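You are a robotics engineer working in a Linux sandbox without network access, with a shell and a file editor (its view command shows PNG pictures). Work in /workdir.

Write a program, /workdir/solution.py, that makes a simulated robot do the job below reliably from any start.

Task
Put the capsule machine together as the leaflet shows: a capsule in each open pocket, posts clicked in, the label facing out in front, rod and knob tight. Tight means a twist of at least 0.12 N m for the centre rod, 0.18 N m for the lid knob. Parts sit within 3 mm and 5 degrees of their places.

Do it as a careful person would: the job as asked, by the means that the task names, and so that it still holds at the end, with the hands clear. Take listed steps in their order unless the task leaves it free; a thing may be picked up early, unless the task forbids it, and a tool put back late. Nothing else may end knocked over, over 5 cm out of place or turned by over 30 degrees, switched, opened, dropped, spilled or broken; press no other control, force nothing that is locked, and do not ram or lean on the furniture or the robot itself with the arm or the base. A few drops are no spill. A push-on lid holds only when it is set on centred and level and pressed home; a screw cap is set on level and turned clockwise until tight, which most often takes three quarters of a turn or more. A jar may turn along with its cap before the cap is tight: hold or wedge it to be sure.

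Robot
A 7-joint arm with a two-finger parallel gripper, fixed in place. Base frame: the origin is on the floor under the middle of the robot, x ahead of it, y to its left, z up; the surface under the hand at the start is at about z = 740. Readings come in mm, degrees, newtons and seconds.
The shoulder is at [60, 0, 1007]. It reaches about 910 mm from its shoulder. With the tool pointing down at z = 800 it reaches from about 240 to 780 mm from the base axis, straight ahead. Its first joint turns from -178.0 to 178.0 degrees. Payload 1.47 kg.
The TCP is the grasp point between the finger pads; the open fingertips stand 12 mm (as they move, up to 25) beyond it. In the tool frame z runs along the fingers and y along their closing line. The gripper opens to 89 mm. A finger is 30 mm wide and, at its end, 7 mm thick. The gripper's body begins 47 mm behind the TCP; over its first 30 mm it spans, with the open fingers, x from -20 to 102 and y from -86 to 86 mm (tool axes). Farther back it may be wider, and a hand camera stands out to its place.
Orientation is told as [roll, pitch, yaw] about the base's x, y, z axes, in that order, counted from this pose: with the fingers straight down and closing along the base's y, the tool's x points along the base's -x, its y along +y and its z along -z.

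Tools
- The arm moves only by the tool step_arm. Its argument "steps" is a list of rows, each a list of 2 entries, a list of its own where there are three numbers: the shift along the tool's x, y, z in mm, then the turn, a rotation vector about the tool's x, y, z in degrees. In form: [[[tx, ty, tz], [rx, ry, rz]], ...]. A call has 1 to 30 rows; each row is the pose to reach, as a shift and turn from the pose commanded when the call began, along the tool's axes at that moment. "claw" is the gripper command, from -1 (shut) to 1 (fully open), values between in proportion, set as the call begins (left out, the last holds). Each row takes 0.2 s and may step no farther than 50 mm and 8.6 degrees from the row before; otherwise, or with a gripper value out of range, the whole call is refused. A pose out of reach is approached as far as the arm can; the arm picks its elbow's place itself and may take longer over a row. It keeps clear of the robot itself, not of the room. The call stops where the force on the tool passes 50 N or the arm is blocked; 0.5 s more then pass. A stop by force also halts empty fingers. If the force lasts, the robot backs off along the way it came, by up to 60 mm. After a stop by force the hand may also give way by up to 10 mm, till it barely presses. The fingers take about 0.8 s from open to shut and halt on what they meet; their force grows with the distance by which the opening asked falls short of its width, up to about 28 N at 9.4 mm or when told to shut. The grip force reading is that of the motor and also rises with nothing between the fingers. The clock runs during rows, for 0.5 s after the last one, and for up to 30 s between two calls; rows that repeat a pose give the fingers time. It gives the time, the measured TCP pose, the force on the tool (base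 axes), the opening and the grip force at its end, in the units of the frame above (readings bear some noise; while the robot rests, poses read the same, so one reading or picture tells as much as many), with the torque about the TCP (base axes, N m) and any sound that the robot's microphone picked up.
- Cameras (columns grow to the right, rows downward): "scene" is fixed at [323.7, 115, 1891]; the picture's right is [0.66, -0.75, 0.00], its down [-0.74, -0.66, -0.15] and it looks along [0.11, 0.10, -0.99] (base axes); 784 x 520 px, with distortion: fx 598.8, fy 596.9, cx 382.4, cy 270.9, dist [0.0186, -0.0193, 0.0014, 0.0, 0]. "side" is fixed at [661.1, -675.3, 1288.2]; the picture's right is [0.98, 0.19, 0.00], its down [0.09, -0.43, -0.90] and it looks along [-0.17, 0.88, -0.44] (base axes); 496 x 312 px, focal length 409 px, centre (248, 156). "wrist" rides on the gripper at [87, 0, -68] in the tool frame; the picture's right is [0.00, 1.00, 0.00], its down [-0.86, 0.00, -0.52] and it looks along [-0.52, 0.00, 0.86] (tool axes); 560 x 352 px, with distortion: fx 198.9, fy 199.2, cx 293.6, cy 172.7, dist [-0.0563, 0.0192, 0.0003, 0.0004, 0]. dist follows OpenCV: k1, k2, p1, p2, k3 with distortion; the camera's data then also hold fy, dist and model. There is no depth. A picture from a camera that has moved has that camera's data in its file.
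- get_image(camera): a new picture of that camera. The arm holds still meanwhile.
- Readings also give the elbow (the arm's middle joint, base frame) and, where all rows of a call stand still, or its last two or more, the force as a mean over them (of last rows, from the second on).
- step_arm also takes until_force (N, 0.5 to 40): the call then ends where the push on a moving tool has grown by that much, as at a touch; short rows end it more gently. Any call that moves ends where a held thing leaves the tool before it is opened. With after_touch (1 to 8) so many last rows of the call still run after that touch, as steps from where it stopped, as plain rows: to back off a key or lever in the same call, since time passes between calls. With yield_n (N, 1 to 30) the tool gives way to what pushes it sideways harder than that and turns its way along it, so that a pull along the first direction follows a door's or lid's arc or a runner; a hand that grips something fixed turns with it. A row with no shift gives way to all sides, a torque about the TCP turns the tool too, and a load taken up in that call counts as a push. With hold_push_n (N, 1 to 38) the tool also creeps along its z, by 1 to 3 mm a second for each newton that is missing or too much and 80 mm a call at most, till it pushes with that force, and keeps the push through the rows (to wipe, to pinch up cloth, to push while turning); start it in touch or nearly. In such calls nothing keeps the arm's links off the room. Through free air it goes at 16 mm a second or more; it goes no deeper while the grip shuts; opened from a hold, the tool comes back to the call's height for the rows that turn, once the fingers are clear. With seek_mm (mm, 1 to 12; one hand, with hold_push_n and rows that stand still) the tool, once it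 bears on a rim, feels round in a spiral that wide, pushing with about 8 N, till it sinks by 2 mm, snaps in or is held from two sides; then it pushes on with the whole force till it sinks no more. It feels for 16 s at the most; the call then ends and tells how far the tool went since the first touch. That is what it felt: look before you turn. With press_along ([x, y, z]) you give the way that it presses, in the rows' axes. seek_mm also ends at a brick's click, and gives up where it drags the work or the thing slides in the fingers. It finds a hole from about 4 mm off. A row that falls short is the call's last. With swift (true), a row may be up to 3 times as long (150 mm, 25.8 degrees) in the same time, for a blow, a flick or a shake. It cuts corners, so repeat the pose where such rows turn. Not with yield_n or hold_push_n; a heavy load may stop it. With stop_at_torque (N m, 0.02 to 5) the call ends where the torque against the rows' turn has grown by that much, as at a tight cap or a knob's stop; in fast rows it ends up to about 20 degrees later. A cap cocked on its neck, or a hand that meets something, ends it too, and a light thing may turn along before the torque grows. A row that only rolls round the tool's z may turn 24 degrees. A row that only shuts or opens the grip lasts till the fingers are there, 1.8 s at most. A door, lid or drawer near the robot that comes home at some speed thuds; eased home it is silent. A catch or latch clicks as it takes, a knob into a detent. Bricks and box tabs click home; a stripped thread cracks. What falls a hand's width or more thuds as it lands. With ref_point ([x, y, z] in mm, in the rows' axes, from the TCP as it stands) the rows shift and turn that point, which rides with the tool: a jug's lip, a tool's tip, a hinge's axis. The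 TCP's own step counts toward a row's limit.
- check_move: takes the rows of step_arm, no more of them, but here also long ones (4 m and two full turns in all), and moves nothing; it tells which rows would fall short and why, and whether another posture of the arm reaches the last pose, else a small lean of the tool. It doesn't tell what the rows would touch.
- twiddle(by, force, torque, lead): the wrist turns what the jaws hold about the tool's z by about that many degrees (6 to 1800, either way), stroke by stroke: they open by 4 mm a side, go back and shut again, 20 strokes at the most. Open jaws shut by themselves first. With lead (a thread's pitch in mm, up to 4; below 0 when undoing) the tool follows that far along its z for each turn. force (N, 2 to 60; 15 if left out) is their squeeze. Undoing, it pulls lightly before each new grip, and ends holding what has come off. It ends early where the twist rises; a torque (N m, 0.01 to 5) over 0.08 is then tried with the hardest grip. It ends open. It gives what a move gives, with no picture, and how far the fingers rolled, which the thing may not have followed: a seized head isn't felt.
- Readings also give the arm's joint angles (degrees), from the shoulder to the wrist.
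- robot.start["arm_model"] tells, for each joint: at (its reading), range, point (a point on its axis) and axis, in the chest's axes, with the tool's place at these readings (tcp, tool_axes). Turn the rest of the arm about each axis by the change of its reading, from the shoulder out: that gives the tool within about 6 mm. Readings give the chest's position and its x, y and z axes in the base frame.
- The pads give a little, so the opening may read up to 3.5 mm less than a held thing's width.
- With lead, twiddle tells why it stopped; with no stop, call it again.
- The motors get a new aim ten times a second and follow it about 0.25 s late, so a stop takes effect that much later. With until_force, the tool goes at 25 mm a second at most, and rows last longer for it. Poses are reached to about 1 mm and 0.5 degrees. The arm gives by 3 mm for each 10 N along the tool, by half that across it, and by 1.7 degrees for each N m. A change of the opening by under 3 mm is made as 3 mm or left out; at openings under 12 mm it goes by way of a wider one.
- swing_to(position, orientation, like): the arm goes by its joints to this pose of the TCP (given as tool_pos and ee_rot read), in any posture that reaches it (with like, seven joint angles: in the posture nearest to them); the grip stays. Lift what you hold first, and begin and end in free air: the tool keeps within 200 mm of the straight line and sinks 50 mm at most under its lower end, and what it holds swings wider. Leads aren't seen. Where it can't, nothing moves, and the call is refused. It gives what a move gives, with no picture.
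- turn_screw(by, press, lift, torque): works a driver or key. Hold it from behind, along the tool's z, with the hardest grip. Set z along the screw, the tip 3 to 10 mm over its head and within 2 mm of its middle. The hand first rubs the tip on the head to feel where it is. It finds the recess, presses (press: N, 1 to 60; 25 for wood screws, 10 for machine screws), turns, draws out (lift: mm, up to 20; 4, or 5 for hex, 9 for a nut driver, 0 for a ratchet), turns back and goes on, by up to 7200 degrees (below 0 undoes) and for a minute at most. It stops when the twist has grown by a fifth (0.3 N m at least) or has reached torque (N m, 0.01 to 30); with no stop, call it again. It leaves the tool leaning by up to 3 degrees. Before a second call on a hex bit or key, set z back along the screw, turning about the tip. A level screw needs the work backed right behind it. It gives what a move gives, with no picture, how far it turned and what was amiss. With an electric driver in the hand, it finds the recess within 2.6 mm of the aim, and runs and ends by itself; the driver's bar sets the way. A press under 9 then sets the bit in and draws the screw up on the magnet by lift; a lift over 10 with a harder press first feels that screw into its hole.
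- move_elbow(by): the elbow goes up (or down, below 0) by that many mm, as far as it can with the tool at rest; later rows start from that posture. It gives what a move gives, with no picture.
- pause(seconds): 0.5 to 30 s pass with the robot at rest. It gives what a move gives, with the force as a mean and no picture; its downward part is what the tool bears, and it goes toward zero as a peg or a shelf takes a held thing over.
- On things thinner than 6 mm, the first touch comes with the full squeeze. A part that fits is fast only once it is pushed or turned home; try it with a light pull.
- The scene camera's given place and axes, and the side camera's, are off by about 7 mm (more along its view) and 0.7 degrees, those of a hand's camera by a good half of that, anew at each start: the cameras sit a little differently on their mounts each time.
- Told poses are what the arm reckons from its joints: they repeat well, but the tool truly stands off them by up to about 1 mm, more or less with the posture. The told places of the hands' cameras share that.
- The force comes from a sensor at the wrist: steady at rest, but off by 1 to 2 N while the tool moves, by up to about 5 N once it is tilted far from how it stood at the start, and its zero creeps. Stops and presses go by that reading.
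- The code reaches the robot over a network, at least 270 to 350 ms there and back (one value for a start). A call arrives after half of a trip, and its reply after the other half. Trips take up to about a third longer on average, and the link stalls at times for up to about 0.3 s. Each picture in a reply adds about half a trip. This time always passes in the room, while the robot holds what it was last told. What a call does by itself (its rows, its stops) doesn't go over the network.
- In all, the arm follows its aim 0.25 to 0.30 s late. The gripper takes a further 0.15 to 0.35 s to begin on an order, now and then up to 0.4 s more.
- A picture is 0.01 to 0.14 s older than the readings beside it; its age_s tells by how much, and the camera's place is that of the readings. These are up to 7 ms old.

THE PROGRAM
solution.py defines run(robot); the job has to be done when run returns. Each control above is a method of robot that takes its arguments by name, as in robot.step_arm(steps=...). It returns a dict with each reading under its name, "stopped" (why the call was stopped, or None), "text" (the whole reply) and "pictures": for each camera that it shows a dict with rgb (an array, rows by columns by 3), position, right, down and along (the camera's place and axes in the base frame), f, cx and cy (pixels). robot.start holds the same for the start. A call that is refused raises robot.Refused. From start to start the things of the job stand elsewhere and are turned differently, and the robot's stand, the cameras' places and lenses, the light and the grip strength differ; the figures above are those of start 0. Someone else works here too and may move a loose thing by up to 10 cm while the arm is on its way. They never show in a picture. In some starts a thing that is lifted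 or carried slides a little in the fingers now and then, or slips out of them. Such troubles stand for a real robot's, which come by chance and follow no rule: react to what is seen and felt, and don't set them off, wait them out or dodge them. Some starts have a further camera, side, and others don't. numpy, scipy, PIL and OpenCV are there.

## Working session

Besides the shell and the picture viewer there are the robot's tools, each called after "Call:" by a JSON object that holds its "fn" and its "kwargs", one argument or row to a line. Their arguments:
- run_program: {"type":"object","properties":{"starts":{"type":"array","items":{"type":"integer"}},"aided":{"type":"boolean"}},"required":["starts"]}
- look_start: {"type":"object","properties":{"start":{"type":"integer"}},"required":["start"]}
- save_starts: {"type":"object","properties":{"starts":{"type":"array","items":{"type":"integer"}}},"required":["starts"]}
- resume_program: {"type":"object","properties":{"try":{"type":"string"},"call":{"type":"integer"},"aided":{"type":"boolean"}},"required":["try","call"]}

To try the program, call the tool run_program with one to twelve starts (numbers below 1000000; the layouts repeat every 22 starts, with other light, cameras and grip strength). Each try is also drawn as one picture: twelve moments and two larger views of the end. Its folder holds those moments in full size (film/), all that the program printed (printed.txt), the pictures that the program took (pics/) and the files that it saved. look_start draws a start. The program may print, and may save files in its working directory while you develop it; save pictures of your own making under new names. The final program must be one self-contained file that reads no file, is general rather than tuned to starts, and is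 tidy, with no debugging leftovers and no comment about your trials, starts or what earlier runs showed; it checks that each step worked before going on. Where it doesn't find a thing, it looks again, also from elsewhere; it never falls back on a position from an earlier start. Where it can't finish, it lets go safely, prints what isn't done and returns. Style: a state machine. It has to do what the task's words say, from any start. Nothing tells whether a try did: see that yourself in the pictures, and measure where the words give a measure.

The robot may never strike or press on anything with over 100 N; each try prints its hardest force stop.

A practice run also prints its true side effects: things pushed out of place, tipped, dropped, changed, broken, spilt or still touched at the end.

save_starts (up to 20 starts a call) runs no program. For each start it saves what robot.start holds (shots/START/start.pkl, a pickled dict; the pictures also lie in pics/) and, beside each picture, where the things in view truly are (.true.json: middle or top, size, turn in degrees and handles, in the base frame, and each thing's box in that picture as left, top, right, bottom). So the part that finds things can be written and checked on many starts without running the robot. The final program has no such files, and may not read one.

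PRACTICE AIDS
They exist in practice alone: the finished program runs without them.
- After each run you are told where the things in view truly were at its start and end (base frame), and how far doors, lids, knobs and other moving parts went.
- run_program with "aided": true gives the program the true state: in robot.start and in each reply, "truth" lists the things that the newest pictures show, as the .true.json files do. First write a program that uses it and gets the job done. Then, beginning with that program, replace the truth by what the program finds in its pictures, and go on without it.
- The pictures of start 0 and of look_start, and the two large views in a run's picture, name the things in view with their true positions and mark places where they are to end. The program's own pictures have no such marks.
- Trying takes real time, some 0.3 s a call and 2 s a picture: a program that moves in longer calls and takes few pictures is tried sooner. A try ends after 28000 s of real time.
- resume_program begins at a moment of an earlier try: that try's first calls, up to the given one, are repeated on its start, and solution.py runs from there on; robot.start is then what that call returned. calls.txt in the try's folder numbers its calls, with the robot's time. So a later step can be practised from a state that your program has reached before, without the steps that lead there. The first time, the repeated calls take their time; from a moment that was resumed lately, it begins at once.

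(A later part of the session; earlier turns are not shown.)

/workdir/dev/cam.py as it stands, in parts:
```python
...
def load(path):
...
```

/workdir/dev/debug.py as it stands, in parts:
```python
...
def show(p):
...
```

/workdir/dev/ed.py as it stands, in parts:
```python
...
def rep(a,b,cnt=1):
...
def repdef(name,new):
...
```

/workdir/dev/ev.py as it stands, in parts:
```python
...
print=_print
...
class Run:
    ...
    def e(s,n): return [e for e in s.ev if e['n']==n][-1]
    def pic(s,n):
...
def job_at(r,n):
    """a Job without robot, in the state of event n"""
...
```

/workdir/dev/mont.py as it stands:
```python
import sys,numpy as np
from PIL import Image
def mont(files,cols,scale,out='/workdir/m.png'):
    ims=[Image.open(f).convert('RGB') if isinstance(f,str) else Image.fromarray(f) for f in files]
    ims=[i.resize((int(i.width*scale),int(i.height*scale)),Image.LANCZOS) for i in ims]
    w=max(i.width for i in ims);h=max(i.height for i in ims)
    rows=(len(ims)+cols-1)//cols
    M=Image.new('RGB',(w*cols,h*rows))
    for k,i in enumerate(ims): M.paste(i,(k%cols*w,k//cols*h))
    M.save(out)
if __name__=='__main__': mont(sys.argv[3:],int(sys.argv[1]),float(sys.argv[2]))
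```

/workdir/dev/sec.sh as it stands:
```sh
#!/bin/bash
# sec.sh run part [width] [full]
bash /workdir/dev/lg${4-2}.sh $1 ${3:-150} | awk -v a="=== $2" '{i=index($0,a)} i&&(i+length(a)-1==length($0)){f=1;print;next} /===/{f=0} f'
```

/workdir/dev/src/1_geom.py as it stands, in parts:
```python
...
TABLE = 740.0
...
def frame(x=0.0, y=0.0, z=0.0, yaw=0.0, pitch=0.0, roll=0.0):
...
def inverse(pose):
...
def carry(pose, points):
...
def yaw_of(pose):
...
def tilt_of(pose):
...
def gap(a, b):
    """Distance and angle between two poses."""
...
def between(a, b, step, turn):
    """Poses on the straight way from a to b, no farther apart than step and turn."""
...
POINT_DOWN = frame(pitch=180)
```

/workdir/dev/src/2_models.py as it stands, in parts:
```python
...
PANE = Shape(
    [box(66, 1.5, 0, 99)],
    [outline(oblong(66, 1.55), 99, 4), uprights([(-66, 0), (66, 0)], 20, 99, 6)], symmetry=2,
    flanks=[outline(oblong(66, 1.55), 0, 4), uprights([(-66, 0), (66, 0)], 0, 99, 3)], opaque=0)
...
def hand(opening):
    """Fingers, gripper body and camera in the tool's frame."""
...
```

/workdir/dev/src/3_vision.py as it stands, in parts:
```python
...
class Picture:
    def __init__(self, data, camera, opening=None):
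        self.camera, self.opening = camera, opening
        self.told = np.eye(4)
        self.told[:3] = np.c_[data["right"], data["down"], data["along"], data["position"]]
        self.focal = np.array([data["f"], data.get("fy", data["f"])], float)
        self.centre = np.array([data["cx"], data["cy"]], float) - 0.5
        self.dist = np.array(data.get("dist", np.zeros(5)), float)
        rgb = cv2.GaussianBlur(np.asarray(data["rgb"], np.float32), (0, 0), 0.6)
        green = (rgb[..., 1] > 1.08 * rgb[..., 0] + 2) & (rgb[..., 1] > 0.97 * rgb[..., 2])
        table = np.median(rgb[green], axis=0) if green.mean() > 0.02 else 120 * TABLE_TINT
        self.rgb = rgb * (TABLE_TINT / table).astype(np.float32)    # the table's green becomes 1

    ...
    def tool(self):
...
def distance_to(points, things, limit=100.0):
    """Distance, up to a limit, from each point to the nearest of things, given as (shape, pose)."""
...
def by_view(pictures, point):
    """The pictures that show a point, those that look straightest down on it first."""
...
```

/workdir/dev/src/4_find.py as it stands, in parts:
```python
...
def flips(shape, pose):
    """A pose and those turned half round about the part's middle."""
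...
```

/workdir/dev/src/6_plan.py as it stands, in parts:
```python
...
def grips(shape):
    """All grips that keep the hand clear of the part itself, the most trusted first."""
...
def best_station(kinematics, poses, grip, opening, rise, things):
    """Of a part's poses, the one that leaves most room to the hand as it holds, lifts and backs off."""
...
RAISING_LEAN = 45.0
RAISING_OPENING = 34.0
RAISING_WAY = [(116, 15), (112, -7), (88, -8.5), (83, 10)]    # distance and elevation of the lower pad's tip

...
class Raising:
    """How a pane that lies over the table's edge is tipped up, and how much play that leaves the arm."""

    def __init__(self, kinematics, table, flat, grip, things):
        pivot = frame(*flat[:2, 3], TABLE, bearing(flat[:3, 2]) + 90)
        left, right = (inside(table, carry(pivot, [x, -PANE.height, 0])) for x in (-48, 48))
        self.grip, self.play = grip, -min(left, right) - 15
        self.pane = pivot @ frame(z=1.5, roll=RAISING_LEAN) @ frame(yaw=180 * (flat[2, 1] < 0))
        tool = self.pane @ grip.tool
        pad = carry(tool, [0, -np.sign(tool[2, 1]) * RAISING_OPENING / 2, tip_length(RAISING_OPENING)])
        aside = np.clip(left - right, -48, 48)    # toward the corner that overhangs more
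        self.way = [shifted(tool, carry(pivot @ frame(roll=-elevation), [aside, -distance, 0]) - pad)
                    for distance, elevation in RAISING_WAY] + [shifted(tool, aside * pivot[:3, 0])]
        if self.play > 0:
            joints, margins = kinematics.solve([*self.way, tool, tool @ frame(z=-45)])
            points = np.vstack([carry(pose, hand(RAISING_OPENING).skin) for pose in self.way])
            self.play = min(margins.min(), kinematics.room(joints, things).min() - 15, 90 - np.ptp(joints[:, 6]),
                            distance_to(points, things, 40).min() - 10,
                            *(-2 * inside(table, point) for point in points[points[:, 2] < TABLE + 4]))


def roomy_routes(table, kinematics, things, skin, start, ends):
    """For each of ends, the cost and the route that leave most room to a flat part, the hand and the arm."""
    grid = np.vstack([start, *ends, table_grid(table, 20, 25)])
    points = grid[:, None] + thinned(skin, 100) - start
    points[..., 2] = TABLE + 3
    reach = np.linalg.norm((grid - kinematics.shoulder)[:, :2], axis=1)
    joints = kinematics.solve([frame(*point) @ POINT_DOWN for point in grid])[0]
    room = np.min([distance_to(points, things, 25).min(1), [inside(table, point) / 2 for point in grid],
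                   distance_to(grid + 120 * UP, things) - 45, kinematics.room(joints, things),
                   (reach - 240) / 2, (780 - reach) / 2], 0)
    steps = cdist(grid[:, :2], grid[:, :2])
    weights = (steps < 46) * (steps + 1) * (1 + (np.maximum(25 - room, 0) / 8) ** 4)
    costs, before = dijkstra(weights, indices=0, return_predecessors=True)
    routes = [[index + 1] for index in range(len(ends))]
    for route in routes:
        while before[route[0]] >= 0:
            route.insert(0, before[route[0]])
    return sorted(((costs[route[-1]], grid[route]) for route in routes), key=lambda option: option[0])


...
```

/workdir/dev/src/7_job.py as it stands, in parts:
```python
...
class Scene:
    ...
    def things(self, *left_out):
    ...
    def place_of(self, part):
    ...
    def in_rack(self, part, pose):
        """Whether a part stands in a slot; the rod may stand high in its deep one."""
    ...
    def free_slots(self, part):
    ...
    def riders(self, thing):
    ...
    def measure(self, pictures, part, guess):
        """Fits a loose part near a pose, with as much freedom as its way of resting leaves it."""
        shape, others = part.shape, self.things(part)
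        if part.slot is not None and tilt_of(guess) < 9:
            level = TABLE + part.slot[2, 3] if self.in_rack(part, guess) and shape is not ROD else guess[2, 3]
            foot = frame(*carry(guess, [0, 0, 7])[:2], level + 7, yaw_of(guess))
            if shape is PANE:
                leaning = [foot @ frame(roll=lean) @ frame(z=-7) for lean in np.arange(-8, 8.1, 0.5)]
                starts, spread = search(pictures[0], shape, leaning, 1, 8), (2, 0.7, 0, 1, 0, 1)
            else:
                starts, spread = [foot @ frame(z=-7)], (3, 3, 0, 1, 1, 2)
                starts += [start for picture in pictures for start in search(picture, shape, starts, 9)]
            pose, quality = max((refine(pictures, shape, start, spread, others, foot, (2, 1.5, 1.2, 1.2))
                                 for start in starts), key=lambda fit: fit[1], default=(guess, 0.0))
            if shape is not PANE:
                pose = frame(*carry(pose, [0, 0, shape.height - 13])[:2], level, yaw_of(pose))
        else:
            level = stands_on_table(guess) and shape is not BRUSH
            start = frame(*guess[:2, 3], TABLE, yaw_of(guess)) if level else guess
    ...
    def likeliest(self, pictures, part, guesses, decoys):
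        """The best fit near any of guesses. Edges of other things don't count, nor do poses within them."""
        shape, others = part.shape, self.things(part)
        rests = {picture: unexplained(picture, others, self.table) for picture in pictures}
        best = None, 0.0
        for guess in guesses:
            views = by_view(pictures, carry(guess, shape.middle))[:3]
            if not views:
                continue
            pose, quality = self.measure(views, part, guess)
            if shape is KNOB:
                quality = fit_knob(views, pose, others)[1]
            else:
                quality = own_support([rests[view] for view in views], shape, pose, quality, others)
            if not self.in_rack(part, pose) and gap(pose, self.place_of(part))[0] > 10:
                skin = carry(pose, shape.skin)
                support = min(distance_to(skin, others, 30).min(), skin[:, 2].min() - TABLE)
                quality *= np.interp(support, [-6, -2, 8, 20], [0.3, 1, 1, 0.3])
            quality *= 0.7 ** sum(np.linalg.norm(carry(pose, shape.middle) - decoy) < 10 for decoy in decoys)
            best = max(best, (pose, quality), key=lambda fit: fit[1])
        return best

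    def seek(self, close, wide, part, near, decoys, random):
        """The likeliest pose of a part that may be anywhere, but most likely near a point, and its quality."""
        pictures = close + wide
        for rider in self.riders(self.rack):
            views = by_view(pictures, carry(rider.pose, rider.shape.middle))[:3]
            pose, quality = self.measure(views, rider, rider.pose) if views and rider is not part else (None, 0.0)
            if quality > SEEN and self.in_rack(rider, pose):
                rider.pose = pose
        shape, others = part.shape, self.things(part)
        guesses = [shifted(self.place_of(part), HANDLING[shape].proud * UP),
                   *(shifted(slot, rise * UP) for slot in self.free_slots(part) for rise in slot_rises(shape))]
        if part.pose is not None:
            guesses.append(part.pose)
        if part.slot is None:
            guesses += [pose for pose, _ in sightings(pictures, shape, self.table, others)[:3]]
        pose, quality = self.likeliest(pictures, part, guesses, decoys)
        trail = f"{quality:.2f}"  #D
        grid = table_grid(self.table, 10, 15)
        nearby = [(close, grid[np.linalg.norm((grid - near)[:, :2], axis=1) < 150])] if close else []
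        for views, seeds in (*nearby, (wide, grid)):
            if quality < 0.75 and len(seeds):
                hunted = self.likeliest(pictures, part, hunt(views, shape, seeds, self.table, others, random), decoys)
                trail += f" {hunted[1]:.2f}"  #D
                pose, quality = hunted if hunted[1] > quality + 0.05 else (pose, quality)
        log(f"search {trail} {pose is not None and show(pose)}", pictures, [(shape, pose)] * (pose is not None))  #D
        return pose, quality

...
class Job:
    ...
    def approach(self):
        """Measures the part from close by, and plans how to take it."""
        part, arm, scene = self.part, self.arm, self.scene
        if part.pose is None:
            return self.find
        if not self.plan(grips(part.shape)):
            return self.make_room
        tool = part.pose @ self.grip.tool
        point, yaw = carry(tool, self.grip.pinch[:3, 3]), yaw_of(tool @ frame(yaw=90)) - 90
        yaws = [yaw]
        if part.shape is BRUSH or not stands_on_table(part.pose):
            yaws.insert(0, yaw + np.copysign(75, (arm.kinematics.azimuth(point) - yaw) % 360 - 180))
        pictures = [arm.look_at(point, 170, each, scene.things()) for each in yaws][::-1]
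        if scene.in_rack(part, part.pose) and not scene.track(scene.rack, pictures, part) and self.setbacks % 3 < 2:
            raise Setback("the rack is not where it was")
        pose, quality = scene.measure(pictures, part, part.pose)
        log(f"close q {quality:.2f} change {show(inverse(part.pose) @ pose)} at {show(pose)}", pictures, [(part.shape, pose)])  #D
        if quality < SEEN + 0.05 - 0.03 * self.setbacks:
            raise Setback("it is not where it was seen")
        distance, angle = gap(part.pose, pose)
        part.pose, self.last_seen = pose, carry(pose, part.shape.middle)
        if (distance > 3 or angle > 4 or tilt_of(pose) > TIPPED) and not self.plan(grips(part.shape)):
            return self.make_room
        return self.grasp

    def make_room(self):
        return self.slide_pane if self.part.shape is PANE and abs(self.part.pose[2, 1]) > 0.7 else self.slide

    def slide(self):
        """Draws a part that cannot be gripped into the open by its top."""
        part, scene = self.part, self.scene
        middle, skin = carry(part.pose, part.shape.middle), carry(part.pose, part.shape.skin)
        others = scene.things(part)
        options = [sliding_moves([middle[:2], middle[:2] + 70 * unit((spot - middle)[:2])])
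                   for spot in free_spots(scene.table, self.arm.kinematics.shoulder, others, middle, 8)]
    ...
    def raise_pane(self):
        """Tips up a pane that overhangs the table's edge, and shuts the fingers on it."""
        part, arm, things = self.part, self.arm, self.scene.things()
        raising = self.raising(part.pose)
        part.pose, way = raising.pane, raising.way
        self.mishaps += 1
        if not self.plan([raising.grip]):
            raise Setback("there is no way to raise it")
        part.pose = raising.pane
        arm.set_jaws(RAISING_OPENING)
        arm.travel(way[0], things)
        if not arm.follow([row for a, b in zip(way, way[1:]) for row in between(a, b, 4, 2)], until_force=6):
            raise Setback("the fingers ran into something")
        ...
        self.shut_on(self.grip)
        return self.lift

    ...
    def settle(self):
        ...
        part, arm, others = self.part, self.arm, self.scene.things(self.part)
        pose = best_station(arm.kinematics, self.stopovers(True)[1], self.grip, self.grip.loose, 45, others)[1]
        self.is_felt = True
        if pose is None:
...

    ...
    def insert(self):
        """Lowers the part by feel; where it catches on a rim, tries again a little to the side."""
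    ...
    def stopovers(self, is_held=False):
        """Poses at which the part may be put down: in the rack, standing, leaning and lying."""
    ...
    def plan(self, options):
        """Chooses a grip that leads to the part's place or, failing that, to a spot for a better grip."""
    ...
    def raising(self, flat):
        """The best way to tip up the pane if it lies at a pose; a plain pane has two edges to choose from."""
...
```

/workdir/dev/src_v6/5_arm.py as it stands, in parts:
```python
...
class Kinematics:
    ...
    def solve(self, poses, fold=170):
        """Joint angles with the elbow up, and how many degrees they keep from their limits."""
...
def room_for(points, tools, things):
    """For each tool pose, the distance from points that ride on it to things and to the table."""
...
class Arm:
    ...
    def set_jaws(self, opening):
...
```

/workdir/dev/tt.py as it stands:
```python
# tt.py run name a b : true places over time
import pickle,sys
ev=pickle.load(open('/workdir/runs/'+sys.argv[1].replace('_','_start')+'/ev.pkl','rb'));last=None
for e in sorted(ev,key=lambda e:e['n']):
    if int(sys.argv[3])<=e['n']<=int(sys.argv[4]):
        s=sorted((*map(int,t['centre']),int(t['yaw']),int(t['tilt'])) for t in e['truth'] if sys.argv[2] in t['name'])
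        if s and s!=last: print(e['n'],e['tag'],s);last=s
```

```bash
cd /workdir && cat > /tmp/e1.py <<'E'
import sys;sys.path.insert(0,'/workdir/dev')
from ed import *
rep('''        pose = best_station(arm.kinematics, self.stopovers(True)[1], self.grip, self.grip.loose, 45, others)[1]
''','''        poses = np.array(self.stopovers(True)[1])
        margins = arm.kinematics.solve(frame(z=45) @ poses @ inverse(self.first_held))[1]
        pose = best_station(arm.kinematics, poses[margins > 2], self.grip, self.grip.loose, 45, others)[1]
''')
E
python3 /tmp/e1.py; bash dev/sec.sh 032_start121 "plain pane 2" 110 | grep -v "machine q\|placed q" | head -40;  python3 dev/tt.py 032_121 "plain pane" 700 1000 | tail -8; bash dev/sec.sh 032_start124 "front pane" 110 | grep -v "machine q\|placed q" | head -40
```

```text
714@1666 === plain pane 2
714@1666 plan grip [0 0 99.5 / 0 0 0] pinch [ . 13.] 
720@1677 close q .82 change [-.7 -.6 0 / -1.1 0 .1] at [246.4 612 748 / -6.3 0 -120.3]
724@1685 FORCED transit
724@1685 grip w 2.7 F [.6, -.9, -.6] miss [-.2 -1.1 -.3]
726@1688 lifted F [-.8, 0, -1.5]
728@1695 DROP up 276 side 339
729@1697   ! step_arm heard: thud
plain pane 2: it slipped out of the fingers
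746@1738 search .18 .33 .63 [180.9 485.2 763.5 / -90 0 -31.2]
752@1769 confirm .45 [181 484.9 763.5 / 90 0 149.6]
plain pane 2: what looked like it is something else
764@1793 search .21 .40 .44 [521.4 394 942.3 / 172.6 -4.6 36]
764@1793 confirm .26 [533.7 387.9 844.5 / 4.9 0 36.2]
plain pane 2: what looked like it is something else
776@1855 search .13 .27 .45 [315.3 523 845.1 / 176.5 4.6 67]
782@1889 confirm .25 [318 515.2 746.6 / 7.3 0 -113.4]
plain pane 2: what looked like it is something else
794@1912 search .19 .37 .44 [292.6 621.1 763.5 / -90 0 149.5]
800@1945 confirm .34 [242.4 535.9 763.5 / 90 0 149.7]
plain pane 2: what looked like it is something else
812@1968 search .21 .30 .38 [930 147.4 771.6 / -101.7 1.7 50.2]
821@2009 confirm .07 [932.1 147.4 753.5 / -90 0 51.4]
plain pane 2: what looked like it is something else
834@2050 search .17 .48 .78 [-19.3 800.9 799.2 / -2.6 -64.2 128]
842@2084 confirm .15 [-7 811.5 799.2 / -4 -64 117.8]
plain pane 2: what looked like it is something else
854@2106 search .21 .46 .66 [204.8 470.8 763.5 / -90 0 -30.7]
860@2137 confirm .52 [254.7 556.4 763.5 / 90 0 -30.4]
860@2137 slide 15 of 58 opening 88.8 to [382.1 478.4 763.5 / 90 0 -30.4]
865@2161 slid [3.2 .6] F [-2.7, .7, 5.6]
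866@2163 slid [1.7 .5] F [-.8, 2.7, 1.6]
plain pane 2: it lies flat and was slid along
882@2210 search .11 .55 .62 [-13.7 820.3 813.3 / -37 -88.8 164.2]
888@2242 confirm .14 [45 739.6 813 / 62.1 -88 -125.1]
plain pane 2: what looked like it is something else
901@2280 search .17 .62 .63 [313.5 412.2 763.5 / 90 0 171.5]
901@2280 confirm .61 [313.8 411.8 763.5 / 90 0 171.5]
901@2280 slide 44 of 101 opening 88.8 to [489.7 76.7 763.5 / 90 0 171.5]
906@2328 slid [5.4 1. ] F [-1.1, 4.1, 5.5]
709 placed [(219, 627, 797, 60, 5), (252, 608, 797, 60, 5), (496, 277, 889, -49, 0)]
736 search [(219, 628, 797, 60, 5), (496, 277, 889, -49, 0), (511, 381, 958, 44, 41)]
830 search [(219, 628, 797, 60, 5), (495, 276, 889, -49, 0), (517, 373, 953, 41, 45)]
871 search [(269, 562, 797, 82, 7), (495, 276, 889, -49, 0), (517, 373, 953, 41, 45)]
878 search [(269, 562, 797, 82, 7), (495, 276, 889, -49, 0), (502, 387, 946, 86, 75)]
914 search [(307, 282, 797, 127, 7), (495, 276, 889, -49, 0), (502, 387, 945, 86, 76)]
957 search [(418, 502, 741, -26, 90), (495, 276, 889, -49, 0), (847, -23, 741, 124, 90)]
984 search [(51, 498, 741, -26, 90), (495, 276, 889, -49, 0), (847, -23, 741, 124, 90)]
415@971 === front pane
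415@971 plan grip [0 0 99.5 / 0 0 180] pinch [ . 13.] 
419@977 close q .86 change [.3 -.7 0 / -.1 0 0] at [452 116.6 748 / 2.1 0 -7.2]
423@985 FORCED rise
423@985 grip w 3.3 F [.8, 2.6, .6] miss [-.4  .6  .7]
425@988 lifted F [.4, .2, .2]
426@990 DROP up 88 side 3
front pane: it slipped out of the fingers
443@1017 search .20 .47 .61 [653.8 -149.9 808.4 / 104.3 76.3 28.1]
453@1056 confirm .43 [653.7 -142.2 809.9 / 91.8 78.2 14.4]
front pane: what looked like it is something else
465@1079 search .31 .79 [460 179.6 760.3 / -8.4 0 172.8]
471@1103 confirm .20 [455.5 166.9 846.7 / -167.9 .2 -7.3]
front pane: what looked like it is something else
483@1125 search .20 .55 .64 [657.8 -165.1 803.3 / 80.7 74.2 1.7]
493@1165 confirm .44 [676.8 -258.1 808.4 / 92.2 -75.8 -169.6]
front pane: what looked like it is something else
505@1187 search .26 .49 .56 [665.5 -231.9 843.7 / 168 -2.5 103.2]
513@1224 confirm .28 [668.9 -233.2 852.8 / -167 1.6 -72.8]
front pane: what looked like it is something else
526@1248 search .35 .59 .78 [744 -271.6 830.4 / 152.2 -.4 -77.5]
533@1281 confirm .79 [744.6 -272.7 827.5 / 150.6 0 -77.2]
533@1281 slide 7 of 7 opening 0 to [690.5 -317.1 827.5 / 150.6 0 -77.2]
539@1305 slid [11.9  .3] F [.5, -.9, .1]
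front pane: it was slid into the open
559@1337 search .54 .77 [745.6 -271.9 828.7 / -152.5 1 102.6]
565@1362 confirm .57 [699.9 -283.8 738.4 / 29.1 .7 102.2]
565@1362 slide 7 of 7 opening 0 to [645.7 -328.1 738.4 / 29.1 .7 102.2]
570@1391 slid [12.9  .2] F [.7, -.8, 0]
front pane: it was slid into the open
585@1417 search .61 .57 .25 [454.3 116.6 748.1 / -6.8 0 -7.7]
591@1449 confirm .26 [455.4 119.5 748.1 / 8.5 0 -8]
front pane: what looked like it is something else
603@1472 search .48 .60 .78 [426.4 172.6 833.1 / -35.6 -87.4 -152.3]
615@1509 confirm .40 [532.5 169 838.7 / 133.1 -86.7 -140]
front pane: what looked like it is something else
632@1538 search .39 .56 .50 [687.5 -220.9 839 / 180 0 102.8]
638@1570 confirm .40 [685.5 -222.2 740 / 5.3 0 102.9]
front pane: what looked like it is something else
650@1593 search .35 .56 .39 [691 -246.5 808.6 / 71.4 87.1 -7.5]
```

```bash
cd /workdir && python3 dev/tt.py 032_124 "pane" 415 660 | tail -5; cat dev/ov.py; python3 - <<'E'
import sys;sys.path.insert(0,'/workdir/dev')
from ev import *
ims=[]
for s,n in (('121',746),('124',443)):
    r=Run('032_start'+s);ns=sorted(e['n'] for e in r.ev if e['tag']=='search' and n-16<e['n']<=n)[-3:]
    ims.append(np.hstack([np.clip(r.pic(k).rgb*125,0,255).astype(np.uint8)[:,20:540] for k in ns]))
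cv2.imwrite('m.png',np.vstack(ims)[...,::-1])
E
```

```text
417 close [(452, 116, 797, -7, 4), (457, 154, 797, -7, 4), (462, 191, 797, -7, 4), (467, 229, 797, -7, 4)]
433 search [(455, 134, 803, -7, 21), (458, 161, 797, -7, 7), (462, 191, 797, -7, 4), (467, 228, 797, -7, 4)]
# ov.py run cols scale x0 y0 x1 y1 n...   (crop in original px)
import sys,glob,numpy as np
from PIL import Image
sys.path.insert(0,'/workdir/dev')
from mont import mont
x0,y0,x1,y1=[2*int(v) for v in sys.argv[4:8]]
def f(n):
    d=sys.argv[1]
    if ':' in n: s,n=n.split(':');d=f'{d}_start{s}'
    return glob.glob(f'/workdir/runs/{d}/o{int(n):03d}_*.jpg' if '_' in d else f'/workdir/runs/{d}_*/o{int(n):03d}_*.jpg')[0]
mont([np.array(Image.open(f(n)))[y0:y1,x0:x1] for n in sys.argv[8:]],int(sys.argv[2]),float(sys.argv[3])/2)
```

View /workdir/m.png

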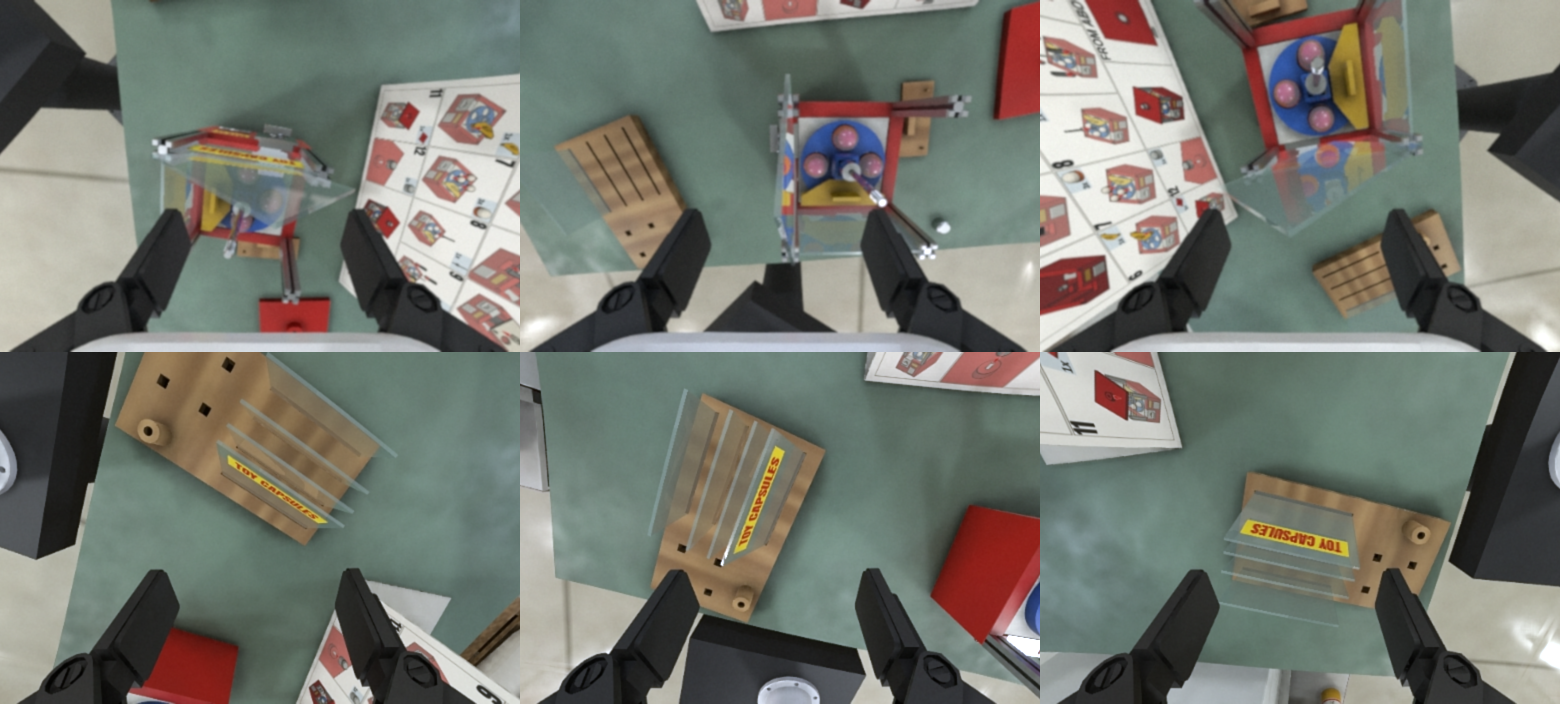

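```bash
cd /workdir && cat > /tmp/t.py <<'E'
import sys;sys.path.insert(0,'/workdir/dev')
from ev import *
r=Run('032_start124')
for n in (443,465):
    es=[e for e in r.ev if e['tag']=='search' and n-14<e['n']<=n];print([e['n'] for e in es])
    j=job_at(r,es[-1]['n']);pics=[r.pic(e['n']) for e in es];sc=j.scene;p=j.part
    print([show(x.pose) for x in sc.riders(sc.rack)],[show(s) for s in sc.free_slots(p)])
    g=frame(452.8,116.3,756.8,-7,0,-21)
    views=by_view(pics,carry(g,PANE.middle))[:3]
    pose,q=sc.measure(views,p,g);print(show(pose),q)
    pose,q=sc.likeliest(pics,p,[g],[]);print(show(pose),q)
    p.pose=pose;print(j.plan(grips(PANE)))
E
python3 /tmp/t.py
```

```text
[439, 441, 443, 433, 435, 437]
['[457.1 153.3 748.1 / -7.7 -0.0 -7.3]', '[461.9 192.4 748.0 / 3.0 -0.0 -7.4]', '[467.1 232.2 748.0 / 4.2 0.0 -7.3]'] ['[452.4 118.5 748.0 / 0.0 0.0 -7.3]']
[451.9 114.6 757.8 / -21.9 0.2 -7.3] 0.9520833333333333
[451.9 114.6 757.8 / -21.9 0.2 -7.3] 0.4551075866409925
False
[461, 463, 465, 455, 457, 459]
['[457.1 152.1 748.0 / 0.4 0.0 -7.3]', '[462.1 191.0 748.0 / 2.1 0.0 -7.3]', '[466.6 230.0 748.0 / 2.9 0.0 -7.3]'] ['[452.4 118.3 748.0 / 0.0 0.0 -7.3]']
[452.2 115.7 759.7 / -21.2 -0.0 -7.3] 0.9395833333333333
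[452.2 115.7 759.7 / -21.2 -0.0 -7.3] 0.7878967502242299
False
```

```bash
cd /workdir && cat > /tmp/e1.py <<'E'
import sys;sys.path.insert(0,'/workdir/dev')
from ed import *
rep('''            if not self.in_rack(part, pose) and gap(pose, self.place_of(part))[0] > 10:
                skin = carry(pose, shape.skin)
                support = min(distance_to(skin, others, 30).min(), skin[:, 2].min() - TABLE)
                quality *= np.interp(support, [-6, -2, 8, 20], [0.3, 1, 1, 0.3])
''','''            skin = carry(pose, shape.skin)
            gaps = np.minimum(distance_to(skin, others, 30), skin[:, 2] - TABLE)
            gaps[(gaps < 0) & (distance_to(skin, hollows) < 5)] = 0
            quality *= np.interp(gaps.min(), [-6, -2, 8, 20], [0.3, 1, 1, 0.3])
''')
rep('''        best = None, 0.0
        for guess in guesses:''','''        hollows = [(shape, pose) for pose in (self.place_of(part), *self.free_slots(part))]
        best = None, 0.0
        for guess in guesses:''')
rep('''        if part.pose is not None:
            guesses.append(part.pose)
''','''        if shape is PANE:
            guesses += [slot @ frame(z=10, roll=lean) for slot in self.free_slots(part) for lean in (-22, 22)]
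        if part.pose is not None:
            guesses.append(part.pose)
''')
E
python3 /tmp/e1.py; cat >> /tmp/t.py <<'E'
others=sc.things(p);K=j.arm.kinematics
others=[(s,frame(*q[:3,3],yaw_of(q)) if s is PANE and tilt_of(q)<10 else q) for s,q in others]
pose,q=sc.seek(pics[:3],pics[3:],p,g[:3,3],[],j.random)
L=[]
for g in grips(PANE):
    t=p.pose@g.tool;L.append((room_for(hand(g.wide).skin,[t],others)[0],show(g.tool@g.pinch@POINT_DOWN),g.pinch[[0,2],3],K.solve([t])[1],best_station(K,[p.pose],g,g.wide,25,others)[0],best_station(K,j.stopovers()[0],g,g.loose,30,others)[0]))
for l in sorted(L,key=lambda l:-l[0])[:24]: print(*l)
E
python3 /tmp/t.py
```

```text
[439, 441, 443, 433, 435, 437]
['[457.1 153.3 748.1 / -7.7 -0.0 -7.3]', '[461.9 192.4 748.0 / 3.0 -0.0 -7.4]', '[467.1 232.2 748.0 / 4.2 0.0 -7.3]'] ['[452.4 118.5 748.0 / 0.0 0.0 -7.3]']
[451.9 114.6 757.8 / -21.9 0.2 -7.3] 0.9520833333333333
[451.9 114.6 757.8 / -21.9 0.2 -7.3] 0.9520833333333333
False
[461, 463, 465, 455, 457, 459]
['[457.1 152.1 748.0 / 0.4 0.0 -7.3]', '[462.1 191.0 748.0 / 2.1 0.0 -7.3]', '[466.6 230.0 748.0 / 2.9 0.0 -7.3]'] ['[452.4 118.3 748.0 / 0.0 0.0 -7.3]']
[452.2 115.7 759.7 / -21.2 -0.0 -7.3] 0.9395833333333333
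[452.2 115.7 759.7 / -21.2 -0.0 -7.3] 0.9395833333333333
False
search 0.93 [452.3 115.5 759.5 / -21.4 -0.1 -7.3]
0.7442759750903178 [-56.0 0.0 32.0 / 0.0 45.0 180.0] [ 9.   18.55] [8.74] -0.6640294764694852 -inf
0.5991227697726913 [56.0 0.0 32.0 / 0.0 45.0 0.0] [ 9.   18.55] [22.9] -inf -inf
0.1398008597413991 [56.0 0.0 32.0 / 0.0 60.0 0.0] [ 9.   18.55] [-999.] -inf -inf
0.05524186899799588 [-56.0 0.0 32.0 / 0.0 60.0 180.0] [ 9.   18.55] [5.89] -inf -inf
-0.38828868441532904 [56.0 0.0 32.0 / 0.0 75.0 0.0] [-9.   18.55] [-999.] -inf -inf
-0.4602109392342868 [50.0 0.0 88.0 / -0.0 90.0 0.0] [ 0.   21.55] [-999.] -inf -inf
-0.46038850404843856 [50.0 0.0 88.0 / -0.0 90.0 0.0] [ 0.   17.55] [-999.] -inf -inf
-0.46065485126973726 [50.0 0.0 88.0 / -0.0 90.0 0.0] [ 0.   11.55] [-999.] -inf -inf
-0.46510855730542744 [-50.0 0.0 88.0 / -180.0 90.0 0.0] [ 0.   21.55] [4.95] -inf -inf
-0.4651381514410957 [-50.0 0.0 88.0 / -180.0 90.0 0.0] [ 0.   11.55] [5.38] -inf -inf
-0.46516774557682083 [-50.0 0.0 88.0 / -180.0 90.0 0.0] [ 0.   17.55] [5.12] -inf -inf
-0.5202141902607877 [50.0 0.0 88.0 / 0.0 -0.0 0.0] [ 0.   17.55] [37.67] -inf 11.863836139242268
-0.5202141902607877 [50.0 0.0 88.0 / 0.0 -0.0 180.0] [ 0.   17.55] [52.31] -inf 11.892637920442475
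-0.5224337504380401 [0.0 0.0 88.0 / 0.0 -0.0 0.0] [ 0.   17.55] [41.16] -inf 11.87983938153671
-0.5224337504380401 [0.0 0.0 88.0 / 0.0 -0.0 180.0] [ 0.   17.55] [44.14] -inf 11.87983938153671
-0.5246533106152924 [-50.0 0.0 88.0 / 0.0 -0.0 0.0] [ 0.   17.55] [35.9] -inf 11.892637920442475
-0.5246533106152924 [-50.0 0.0 88.0 / 0.0 -0.0 180.0] [ 0.   17.55] [35.91] -inf 11.863836139242268
-0.5455562670395864 [-50.0 0.0 88.0 / 0.0 -0.0 0.0] [ 0.   11.55] [35.29] -inf 11.892637700443284
-0.5455562670396148 [-50.0 0.0 88.0 / 0.0 -0.0 180.0] [ 0.   11.55] [35.3] -inf 11.814375008732089
-0.5477758272168671 [0.0 0.0 87.0 / 0.0 -0.0 0.0] [ 0.   12.55] [41.3] -inf 11.879839187501933
-0.5477758272168671 [0.0 0.0 88.0 / 0.0 -0.0 0.0] [ 0.   11.55] [41.3] -inf 11.879839187501933
-0.5477758272168956 [0.0 0.0 87.0 / 0.0 -0.0 180.0] [ 0.   12.55] [43.56] -inf 11.879839187501933
-0.5477758272168956 [0.0 0.0 88.0 / 0.0 -0.0 180.0] [ 0.   11.55] [43.56] -inf 11.879839187501933
-0.5499953873941195 [50.0 0.0 88.0 / 0.0 -0.0 0.0] [ 0.   11.55] [37.81] -inf 11.814375008732076
```

```bash
cd /workdir && cat > /tmp/t2.py <<'E'
import glob,pickle,re,numpy as np
tot=0
for d in sorted(glob.glob('/workdir/runs/0[23]*')):
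    try: ev=pickle.load(open(d+'/ev.pkl','rb'))
    except Exception as x: continue
    txt=open(d+'/printed.txt').read()
    seen=set()
    for e in ev:
        if e['tag']=='search' and 'pane' in (e.get('part') or '') and e.get('truth') and e['part'] not in seen:
            seen.add(e['part']);sec=txt.split('=== '+e['part'])[1].split('===')[0]
            if 'slipped' not in sec: continue
            tot+=1
            T={tuple(t['centre']):t['tilt'] for x in ev if x['tag']=='search' and abs(x['n']-e['n'])<14 for t in x['truth'] if 'pane' in t['name'] and 10<t['tilt']<55}
            if T: print(d[14:],e['part'],T,re.findall('DROP.*',sec)[:1],'SKIP' in sec,sec.count('opening 0'))
print(tot)
E
python3 /tmp/t2.py
```

```text
Traceback (most recent call last):
  File "/tmp/t2.py", line 10, in <module>
    seen.add(e['part']);sec=txt.split('=== '+e['part'])[1].split('===')[0]
                            ~~~~~~~~~~~~~~~~~~~~~~~~~~~^^^
IndexError: list index out of range
```

```bash
cd /workdir && sed -i "s/sec=txt.split('=== '+e\['part'\])\[1\]/sec=txt.split('=== '+e['part'])[-1]/" /tmp/t2.py && python3 /tmp/t2.py
```

```text
020_start41 plain pane 2 {(306.0, 658.0, 804.0): 28} [] False 0
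020_start41 plain pane 3 {(306.0, 658.0, 804.0): 29} [] False 0
032_start121 plain pane 2 {(511.0, 381.0, 958.0): 41} [] False 0
032_start124 front pane {(455.0, 134.0, 803.0): 21} [] False 0
77
```

```bash
cd /workdir && cat dev/debug.py | tail -62; cat dev/build.py; cat dev/mk.sh
```

```text
                if 'heard' in r['text'] or (r['stopped'] and 'as was asked' not in r['stopped']): log('  ! '+k+' '+extra(r))
            return r
        return f
TRACE=[];SPY=None;EV=[]
def extra(r):
    skip=('clock','tool_pos','ee_rot','ft_force','moment','gripper_','joint angles','elbow','chest','joints allow')
    return ' | '.join(l for l in r['text'].split('\n') if not l.startswith(skip)).replace('the force on the tool changed by as much as was asked','TOUCH').replace("; the commanded pose now lies on the row's line, as far along as the tool got",'')
def show(p):
    e=angles_of(p)
    return '['+' '.join(f'{v:.1f}' for v in p[:3,3])+' / '+' '.join(f'{v:.1f}' for v in e)+']'
def overlay(p,fits,k=2):
    im=cv2.resize(np.clip(p.rgb*125,0,255).astype(np.uint8),None,fx=k,fy=k,interpolation=cv2.INTER_CUBIC)
    for (sh,pose),c in zip(fits,itertools.cycle([(0,255,0),(0,255,255),(255,0,255)])):
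        pts=visible_edges(p,sh,pose)[0];px=p.project(carry(pose,pts));px=px[p.lookup(p.clear,px)>0]
        for u,v in (px+.5)*k-.5: im[int(round(v)),int(round(u))]=c
    return im
def log(s,pictures=(),fits=()):
    LOG.append(f'{SPY.n}@{SPY.clock:.0f} {s}'.replace('np.float64','').replace('np.float32',''))
    for p in pictures:
        n=getattr(p,'n',0)
        cv2.imwrite(f'o{n:03d}_{s.split()[0]}.jpg',overlay(p,fits)[...,::-1],[1,93,cv2.IMWRITE_JPEG_SAMPLING_FACTOR,cv2.IMWRITE_JPEG_SAMPLING_FACTOR_444])
        EV.append(dict(n=n,tag=s.split()[0],part=JOB.part and JOB.part.name,told=p.told,opening=p.opening,mount=p.camera.mount,corr=p.camera.correction,fits=[(NAME.get(id(a)),b) for a,b in fits],things=[(NAME.get(id(a)),b) for a,b in JOB.scene.things(JOB.part)],held=getattr(JOB,'held',None),parts=[{k:v for k,v in vars(q).items() if k not in('shape','base')} for q in JOB.scene.everything],last_seen=JOB.last_seen,table=JOB.scene.table,truth=getattr(p,'truth',None),pinch=getattr(getattr(JOB,'grip',None),'pinch',None)))
_pic=Arm.picture
def _p(s):
    p=_pic(s);p.n=SPY.n;p.truth=SPY.truth;return p
Arm.picture=_p
def checkpoint(job):
    sc=job.scene
    st=dict(parts=[{k:v for k,v in vars(p).items() if k not in('shape','base')} for p in sc.everything],table=sc.table,kin=vars(job.arm.kinematics),cam=vars(job.arm.camera),aim=job.arm.aim,reply={k:v for k,v in job.arm.reply.items() if k not in('pictures','truth')},n=SPY.n)
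    pickle.dump(st,open(f'cp{SPY.n:03d}.pkl','wb'))
    if ONLY is not None: sc.parts.sort(key=lambda p: not any(o in p.name for o in ONLY))
    nxt=next((p for p in sc.parts if not p.done),None)
    if ONLY is not None and nxt and not any(o in nxt.name for o in ONLY): raise StopIteration
_fin=Job.finish
def _finish(s):
    if SKIP and s.part is not None and s.part.shape not in (DECK,WHEEL,ROD,LID):
        log('SKIPPED '+s.part.name);s.part.seated=False;return s.next_part
    return _fin(s)
Job.finish=_finish
def debug_run(robot):
    global SPY,JOB
    SPY=Spy(robot);t0=time.process_time()
    try:
        if RESUME:
            st=pickle.loads(zlib.decompress(base64.b64decode(RESUME)));SPY.n=st['n']
            SPY.start=SPY.get_image(camera='scene')
            def init(a,robot):
                a.robot=robot;a.gripped=0.0;a.sounds='';a.kinematics=Kinematics.__new__(Kinematics);vars(a.kinematics).update(st['kin']);a.camera=Camera();vars(a.camera).update(st['cam']);a.take_note(robot.pause(seconds=0.5));a.aim=st['aim'] if gap(st['aim'],a.pose)[0]<2 else a.pose
            Arm.__init__=init
            JOB=Job(SPY);JOB.scene.table=st['table'] if 'table' in st else st['job']['table']
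            for p in JOB.scene.everything:
                d=[d for d in st['parts'] if d['name']==p.name][0];vars(p).update({k:v for k,v in d.items() if k not in('place','symmetry')})
                if d.get('fitted'): p.seated=p.done=True
            JOB.survey=JOB.next_part
        else: JOB=Job(SPY)
        JOB.run()
    except StopIteration: pass
    except Exception: LOG.append(traceback.format_exc());_print(LOG[-1])
    print(f'END calls {SPY.n} clock {SPY.clock:.0f} cpu {time.process_time()-t0:.0f}')
    open('trace.txt','w').write('\n'.join(TRACE));open('log.txt','w').write('\n'.join(LOG));pickle.dump(EV,open('ev.pkl','wb'))
LOG=[];_print=print
def print(s): LOG.append(s);_print(s[:110])
# build.py [final] [only=a,b] [resume=path]
import sys,glob,base64,zlib
A=dict((a.split('=')+[1])[:2] for a in sys.argv[1:])
s='\n\n\n'.join(open(f).read().strip('\n') for f in sorted(glob.glob('/workdir/dev/src/*.py')))+'\n'
if 'final' in A: s=''.join(l for l in s.splitlines(True) if not l.rstrip().endswith('#D'))
else:
    s+=open('/workdir/dev/debug.py').read()+f"ONLY={A['only'].split(',') if 'only' in A else None}\nRESUME={base64.b64encode(zlib.compress(open(A['resume'],'rb').read())) if 'resume' in A else None}\n"
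    s+=f"SKIP={'skip' in A}\n"+(f"PATIENCE={A['skip']}\n" if 'skip' in A else '')
    if 'add' in A: s+=open(A['add']).read()
compile(s,'solution.py','exec');open('/workdir/solution.py','w').write(s);print(len(s.splitlines()),'lines')
#!/bin/bash
# mk.sh "CFG dict" seed build-args...
cd /workdir; (echo "CFG=$1;SEED=$2"; cat dev/x3.py) > /tmp/x.py; shift; shift; python3 dev/build.py add=/tmp/x.py "$@"
```

```bash
cd /workdir && cat > /tmp/e1.py <<'E'
import sys;sys.path.insert(0,'/workdir/dev')
from ed import *
rep('RAISING_OPENING = 34.0\n','')
rep('''and how much play that leaves the arm."""

''','''and how much play that leaves the arm."""
    opening = 34.0

''')
rep('arm.set_jaws(RAISING_OPENING)','arm.set_jaws(raising.opening)')
rep('RAISING_OPENING','self.opening',3)
rep('''def roomy_routes(''','''class Righting:
    """The same for a pane that leans on something: it is pushed upright by the very top of its back."""
    opening = 20.0

    def __init__(self, leaning, grip, things):
        self.grip, self.pane = grip, frame(*leaning[:3, 3], yaw_of(leaning))
        turning = np.array([leaning, *between(leaning, self.pane, 1, 4)]) @ frame(z=grip.depth - 5) @ grip.tool
        self.way = [turning[0] @ frame(z=-25), *turning, self.pane @ grip.tool]
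        self.play = room_for(hand(self.opening).skin, self.way, [t for t in things if t[0] is not PANE]).min()


def roomy_routes(''')
repdef('make_room','''    def make_room(self):
        """Chooses what to do about a part that cannot be gripped as it lies."""
        pose, is_pane = self.part.pose, self.part.shape is PANE
        if is_pane and abs(pose[2, 1]) > 0.7:
            return self.slide_pane
        if is_pane and pose[2, 2] > 0.7 and self.mishaps < 2 and self.raising(pose).play > 1:
            return self.raise_pane
        return self.slide
''')
repdef('raising','''    def raising(self, pose):
        """The best way to tip up the pane from a pose; a plain one that lies flat has two edges to choose from."""
        others = self.scene.things(self.part)
        if abs(pose[2, 1]) <= 0.7:
            return Righting(pose, grips(PANE)[0], others)
        alikes = [flip for flip in flips(PANE, pose) if flip[2, 1] * pose[2, 1] > 0][:self.part.symmetry]
        return max((Raising(self.arm.kinematics, self.scene.table, alike, grip, others)
                    for alike in alikes for grip in grips(PANE)[:2]), key=lambda option: option.play)
''')
rep('''"""Tips up a pane that overhangs the table's edge, and''','''"""Tips up a pane that leans, or overhangs the table's edge, and''')
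E
python3 /tmp/e1.py; sed -n 22,99p dev/src/1_geom.py; ls runs/032_start124/cp*; sed -n 412,430p runs/032_start124/calls.txt | cut -c1-90
```

```text
# ---------------------------------------------------------------- poses

def frame(x=0.0, y=0.0, z=0.0, yaw=0.0, pitch=0.0, roll=0.0):
    pose = np.eye(4)
    pose[:3, :3] = Rotation.from_euler("xyz", [roll, pitch, yaw], degrees=True).as_matrix()
    pose[:3, 3] = x, y, z
    return pose


def twist(values):
    """The pose for a shift and a rotation vector."""
    pose = np.eye(4)
    pose[:3, :3] = cv2.Rodrigues(np.radians(np.asarray(values[3:6], float)))[0]
    pose[:3, 3] = values[:3]
    return pose


def inverse(pose):
    return np.linalg.inv(pose)


def carry(pose, points):
    return np.asarray(points, float) @ pose[:3, :3].T + pose[:3, 3]


def shifted(pose, shift):
    pose = pose.copy()
    pose[:len(shift), 3] += shift
    return pose


def turn_of(pose):
    return Rotation.from_matrix(pose[:3, :3]).as_rotvec(degrees=True)


def angles_of(pose):
    with warnings.catch_warnings():
        warnings.simplefilter("ignore")    # with the hand level, roll and yaw are not unique
        return Rotation.from_matrix(pose[:3, :3]).as_euler("xyz", degrees=True).tolist()


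def yaw_of(pose):
    return np.degrees(np.arctan2(pose[1, 0], pose[0, 0]))


def tilt_of(pose):
    return np.degrees(np.arccos(np.clip(pose[2, 2], -1, 1)))


def gap(a, b):
    """Distance and angle between two poses."""
    return np.linalg.norm(a[:3, 3] - b[:3, 3]), np.linalg.norm(turn_of(inverse(a) @ b))


def between(a, b, step, turn):
    """Poses on the straight way from a to b, no farther apart than step and turn."""
    distance, angle = gap(a, b)
    count = max(1, int(np.ceil(max(distance / step, angle / turn))))
    change = inverse(a) @ b
    values = np.r_[change[:3, 3], turn_of(change)]
    return [a @ twist(values * (i + 1) / count) for i in range(count)]


def unit(vectors):
    return vectors / (np.linalg.norm(vectors, axis=-1, keepdims=True) + 1e-12)


def bearing(vectors):
    return np.degrees(np.arctan2(vectors[..., 1], vectors[..., 0]))


def heading(angle):
    return np.array([np.cos(np.radians(angle)), np.sin(np.radians(angle)), 0.0])


POINT_DOWN = frame(pitch=180)

runs/032_start124/cp024.pkl
runs/032_start124/cp070.pkl
runs/032_start124/cp089.pkl
runs/032_start124/cp1142.pkl
runs/032_start124/cp1168.pkl
runs/032_start124/cp1196.pkl
runs/032_start124/cp1264.pkl
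runs/032_start124/cp132.pkl
runs/032_start124/cp150.pkl
runs/032_start124/cp169.pkl
runs/032_start124/cp187.pkl
runs/032_start124/cp204.pkl
runs/032_start124/cp222.pkl
runs/032_start124/cp286.pkl
runs/032_start124/cp320.pkl
runs/032_start124/cp351.pkl
runs/032_start124/cp386.pkl
runs/032_start124/cp415.pkl
runs/032_start124/cp667.pkl
runs/032_start124/cp912.pkl
412 966.4 s step_arm
413 967.9 s step_arm
414 969.3 s step_arm
415 971.4 s step_arm
416 973.5 s swing_to
417 973.8 s get_image
418 976.8 s swing_to
419 977.1 s get_image
420 979.6 s step_arm
421 980.8 s step_arm
422 983.7 s step_arm
423 985.3 s step_arm
424 986.6 s step_arm
425 988.0 s step_arm
426 989.6 s step_arm
427 991.1 s step_arm
428 992.5 s step_arm
429 993.9 s step_arm
430 995.6 s step_arm
```

```bash
cd /workdir && bash dev/sec.sh 032_start112 "deck plate" 110 | grep -E "DROP|confirm" | head; python3 dev/tt.py 032_112 "deck" 50 400 | tail -4; cat > /tmp/t2.py <<'E'
import glob,pickle,re,numpy as np,collections
C=collections.defaultdict(list)
for d in sorted(glob.glob('/workdir/runs/0[23]*')):
    try: ev=pickle.load(open(d+'/ev.pkl','rb'))
    except Exception as x: continue
    txt=open(d+'/printed.txt').read()
    seen=set()
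    for e in ev:
        p=e.get('part') or ''
        if e['tag']=='search' and e.get('truth') and p not in seen and p+': it slipped' in txt and p in('deck plate','capsule wheel','lid','brush plate','coin drawer','coin mechanism'):
            seen.add(p)
            T=[t['tilt'] for x in ev if x['tag']=='search' and abs(x['n']-e['n'])<14 for t in x['truth'] if p.split()[0 if 'plate' in p else -1] in t['name'] and 'stand' not in t['name']]
            C[p].append((d[15:].replace('start',''),T[-1] if T else None))
for k,v in C.items(): print(k,*[f'{a}:{b}' for a,b in v])
E
python3 /tmp/t2.py
```

```text
85@186 DROP up 151 side 124
108@246 confirm 1.00 [540.3 411.3 769.4 / 180 -24.1 42.5]
127@296 confirm 1.00 [518 426.3 768 / 180 0 46.3]
146@360 confirm 1.00 [448.3 419.8 768 / 180 0 46.8]
165@414 confirm 1.00 [517.1 427.3 768 / 180 0 47]
184@468 confirm 1.00 [446.9 417 768 / 180 0 47]
203@521 confirm 1.00 [515.8 427.2 768 / 180 0 46.9]
222@575 confirm 1.00 [446.7 416.3 768 / 180 0 47.2]
241@630 confirm 1.00 [515.6 427.4 768 / 180 0 47.2]
260@684 confirm 1.00 [447.4 414.4 768 / 180 0 47.1]
212 search [(447, 416, 754, 47, 180)]
231 search [(516, 427, 754, 47, 180)]
250 search [(448, 414, 754, 47, 180)]
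269 search [(517, 428, 754, 47, 180)]
lid 20_36:0 30_36:26 32_115:0 32_125:0
deck plate 20_39:0 30_60:0 32_112:156 32_114:0 32_115:0 32_120:0 32_121:0 32_124:0
coin mechanism 30_41:56 32_114:90 32_118:86 32_119:90 32_120:0 32_121:0
brush plate 30_62:26 32_113:90 32_117:132 32_125:26
coin drawer 32_112:0 32_113:0 32_116:0 32_124:0
capsule wheel 32_115:76 32_121:0 32_125:0
```

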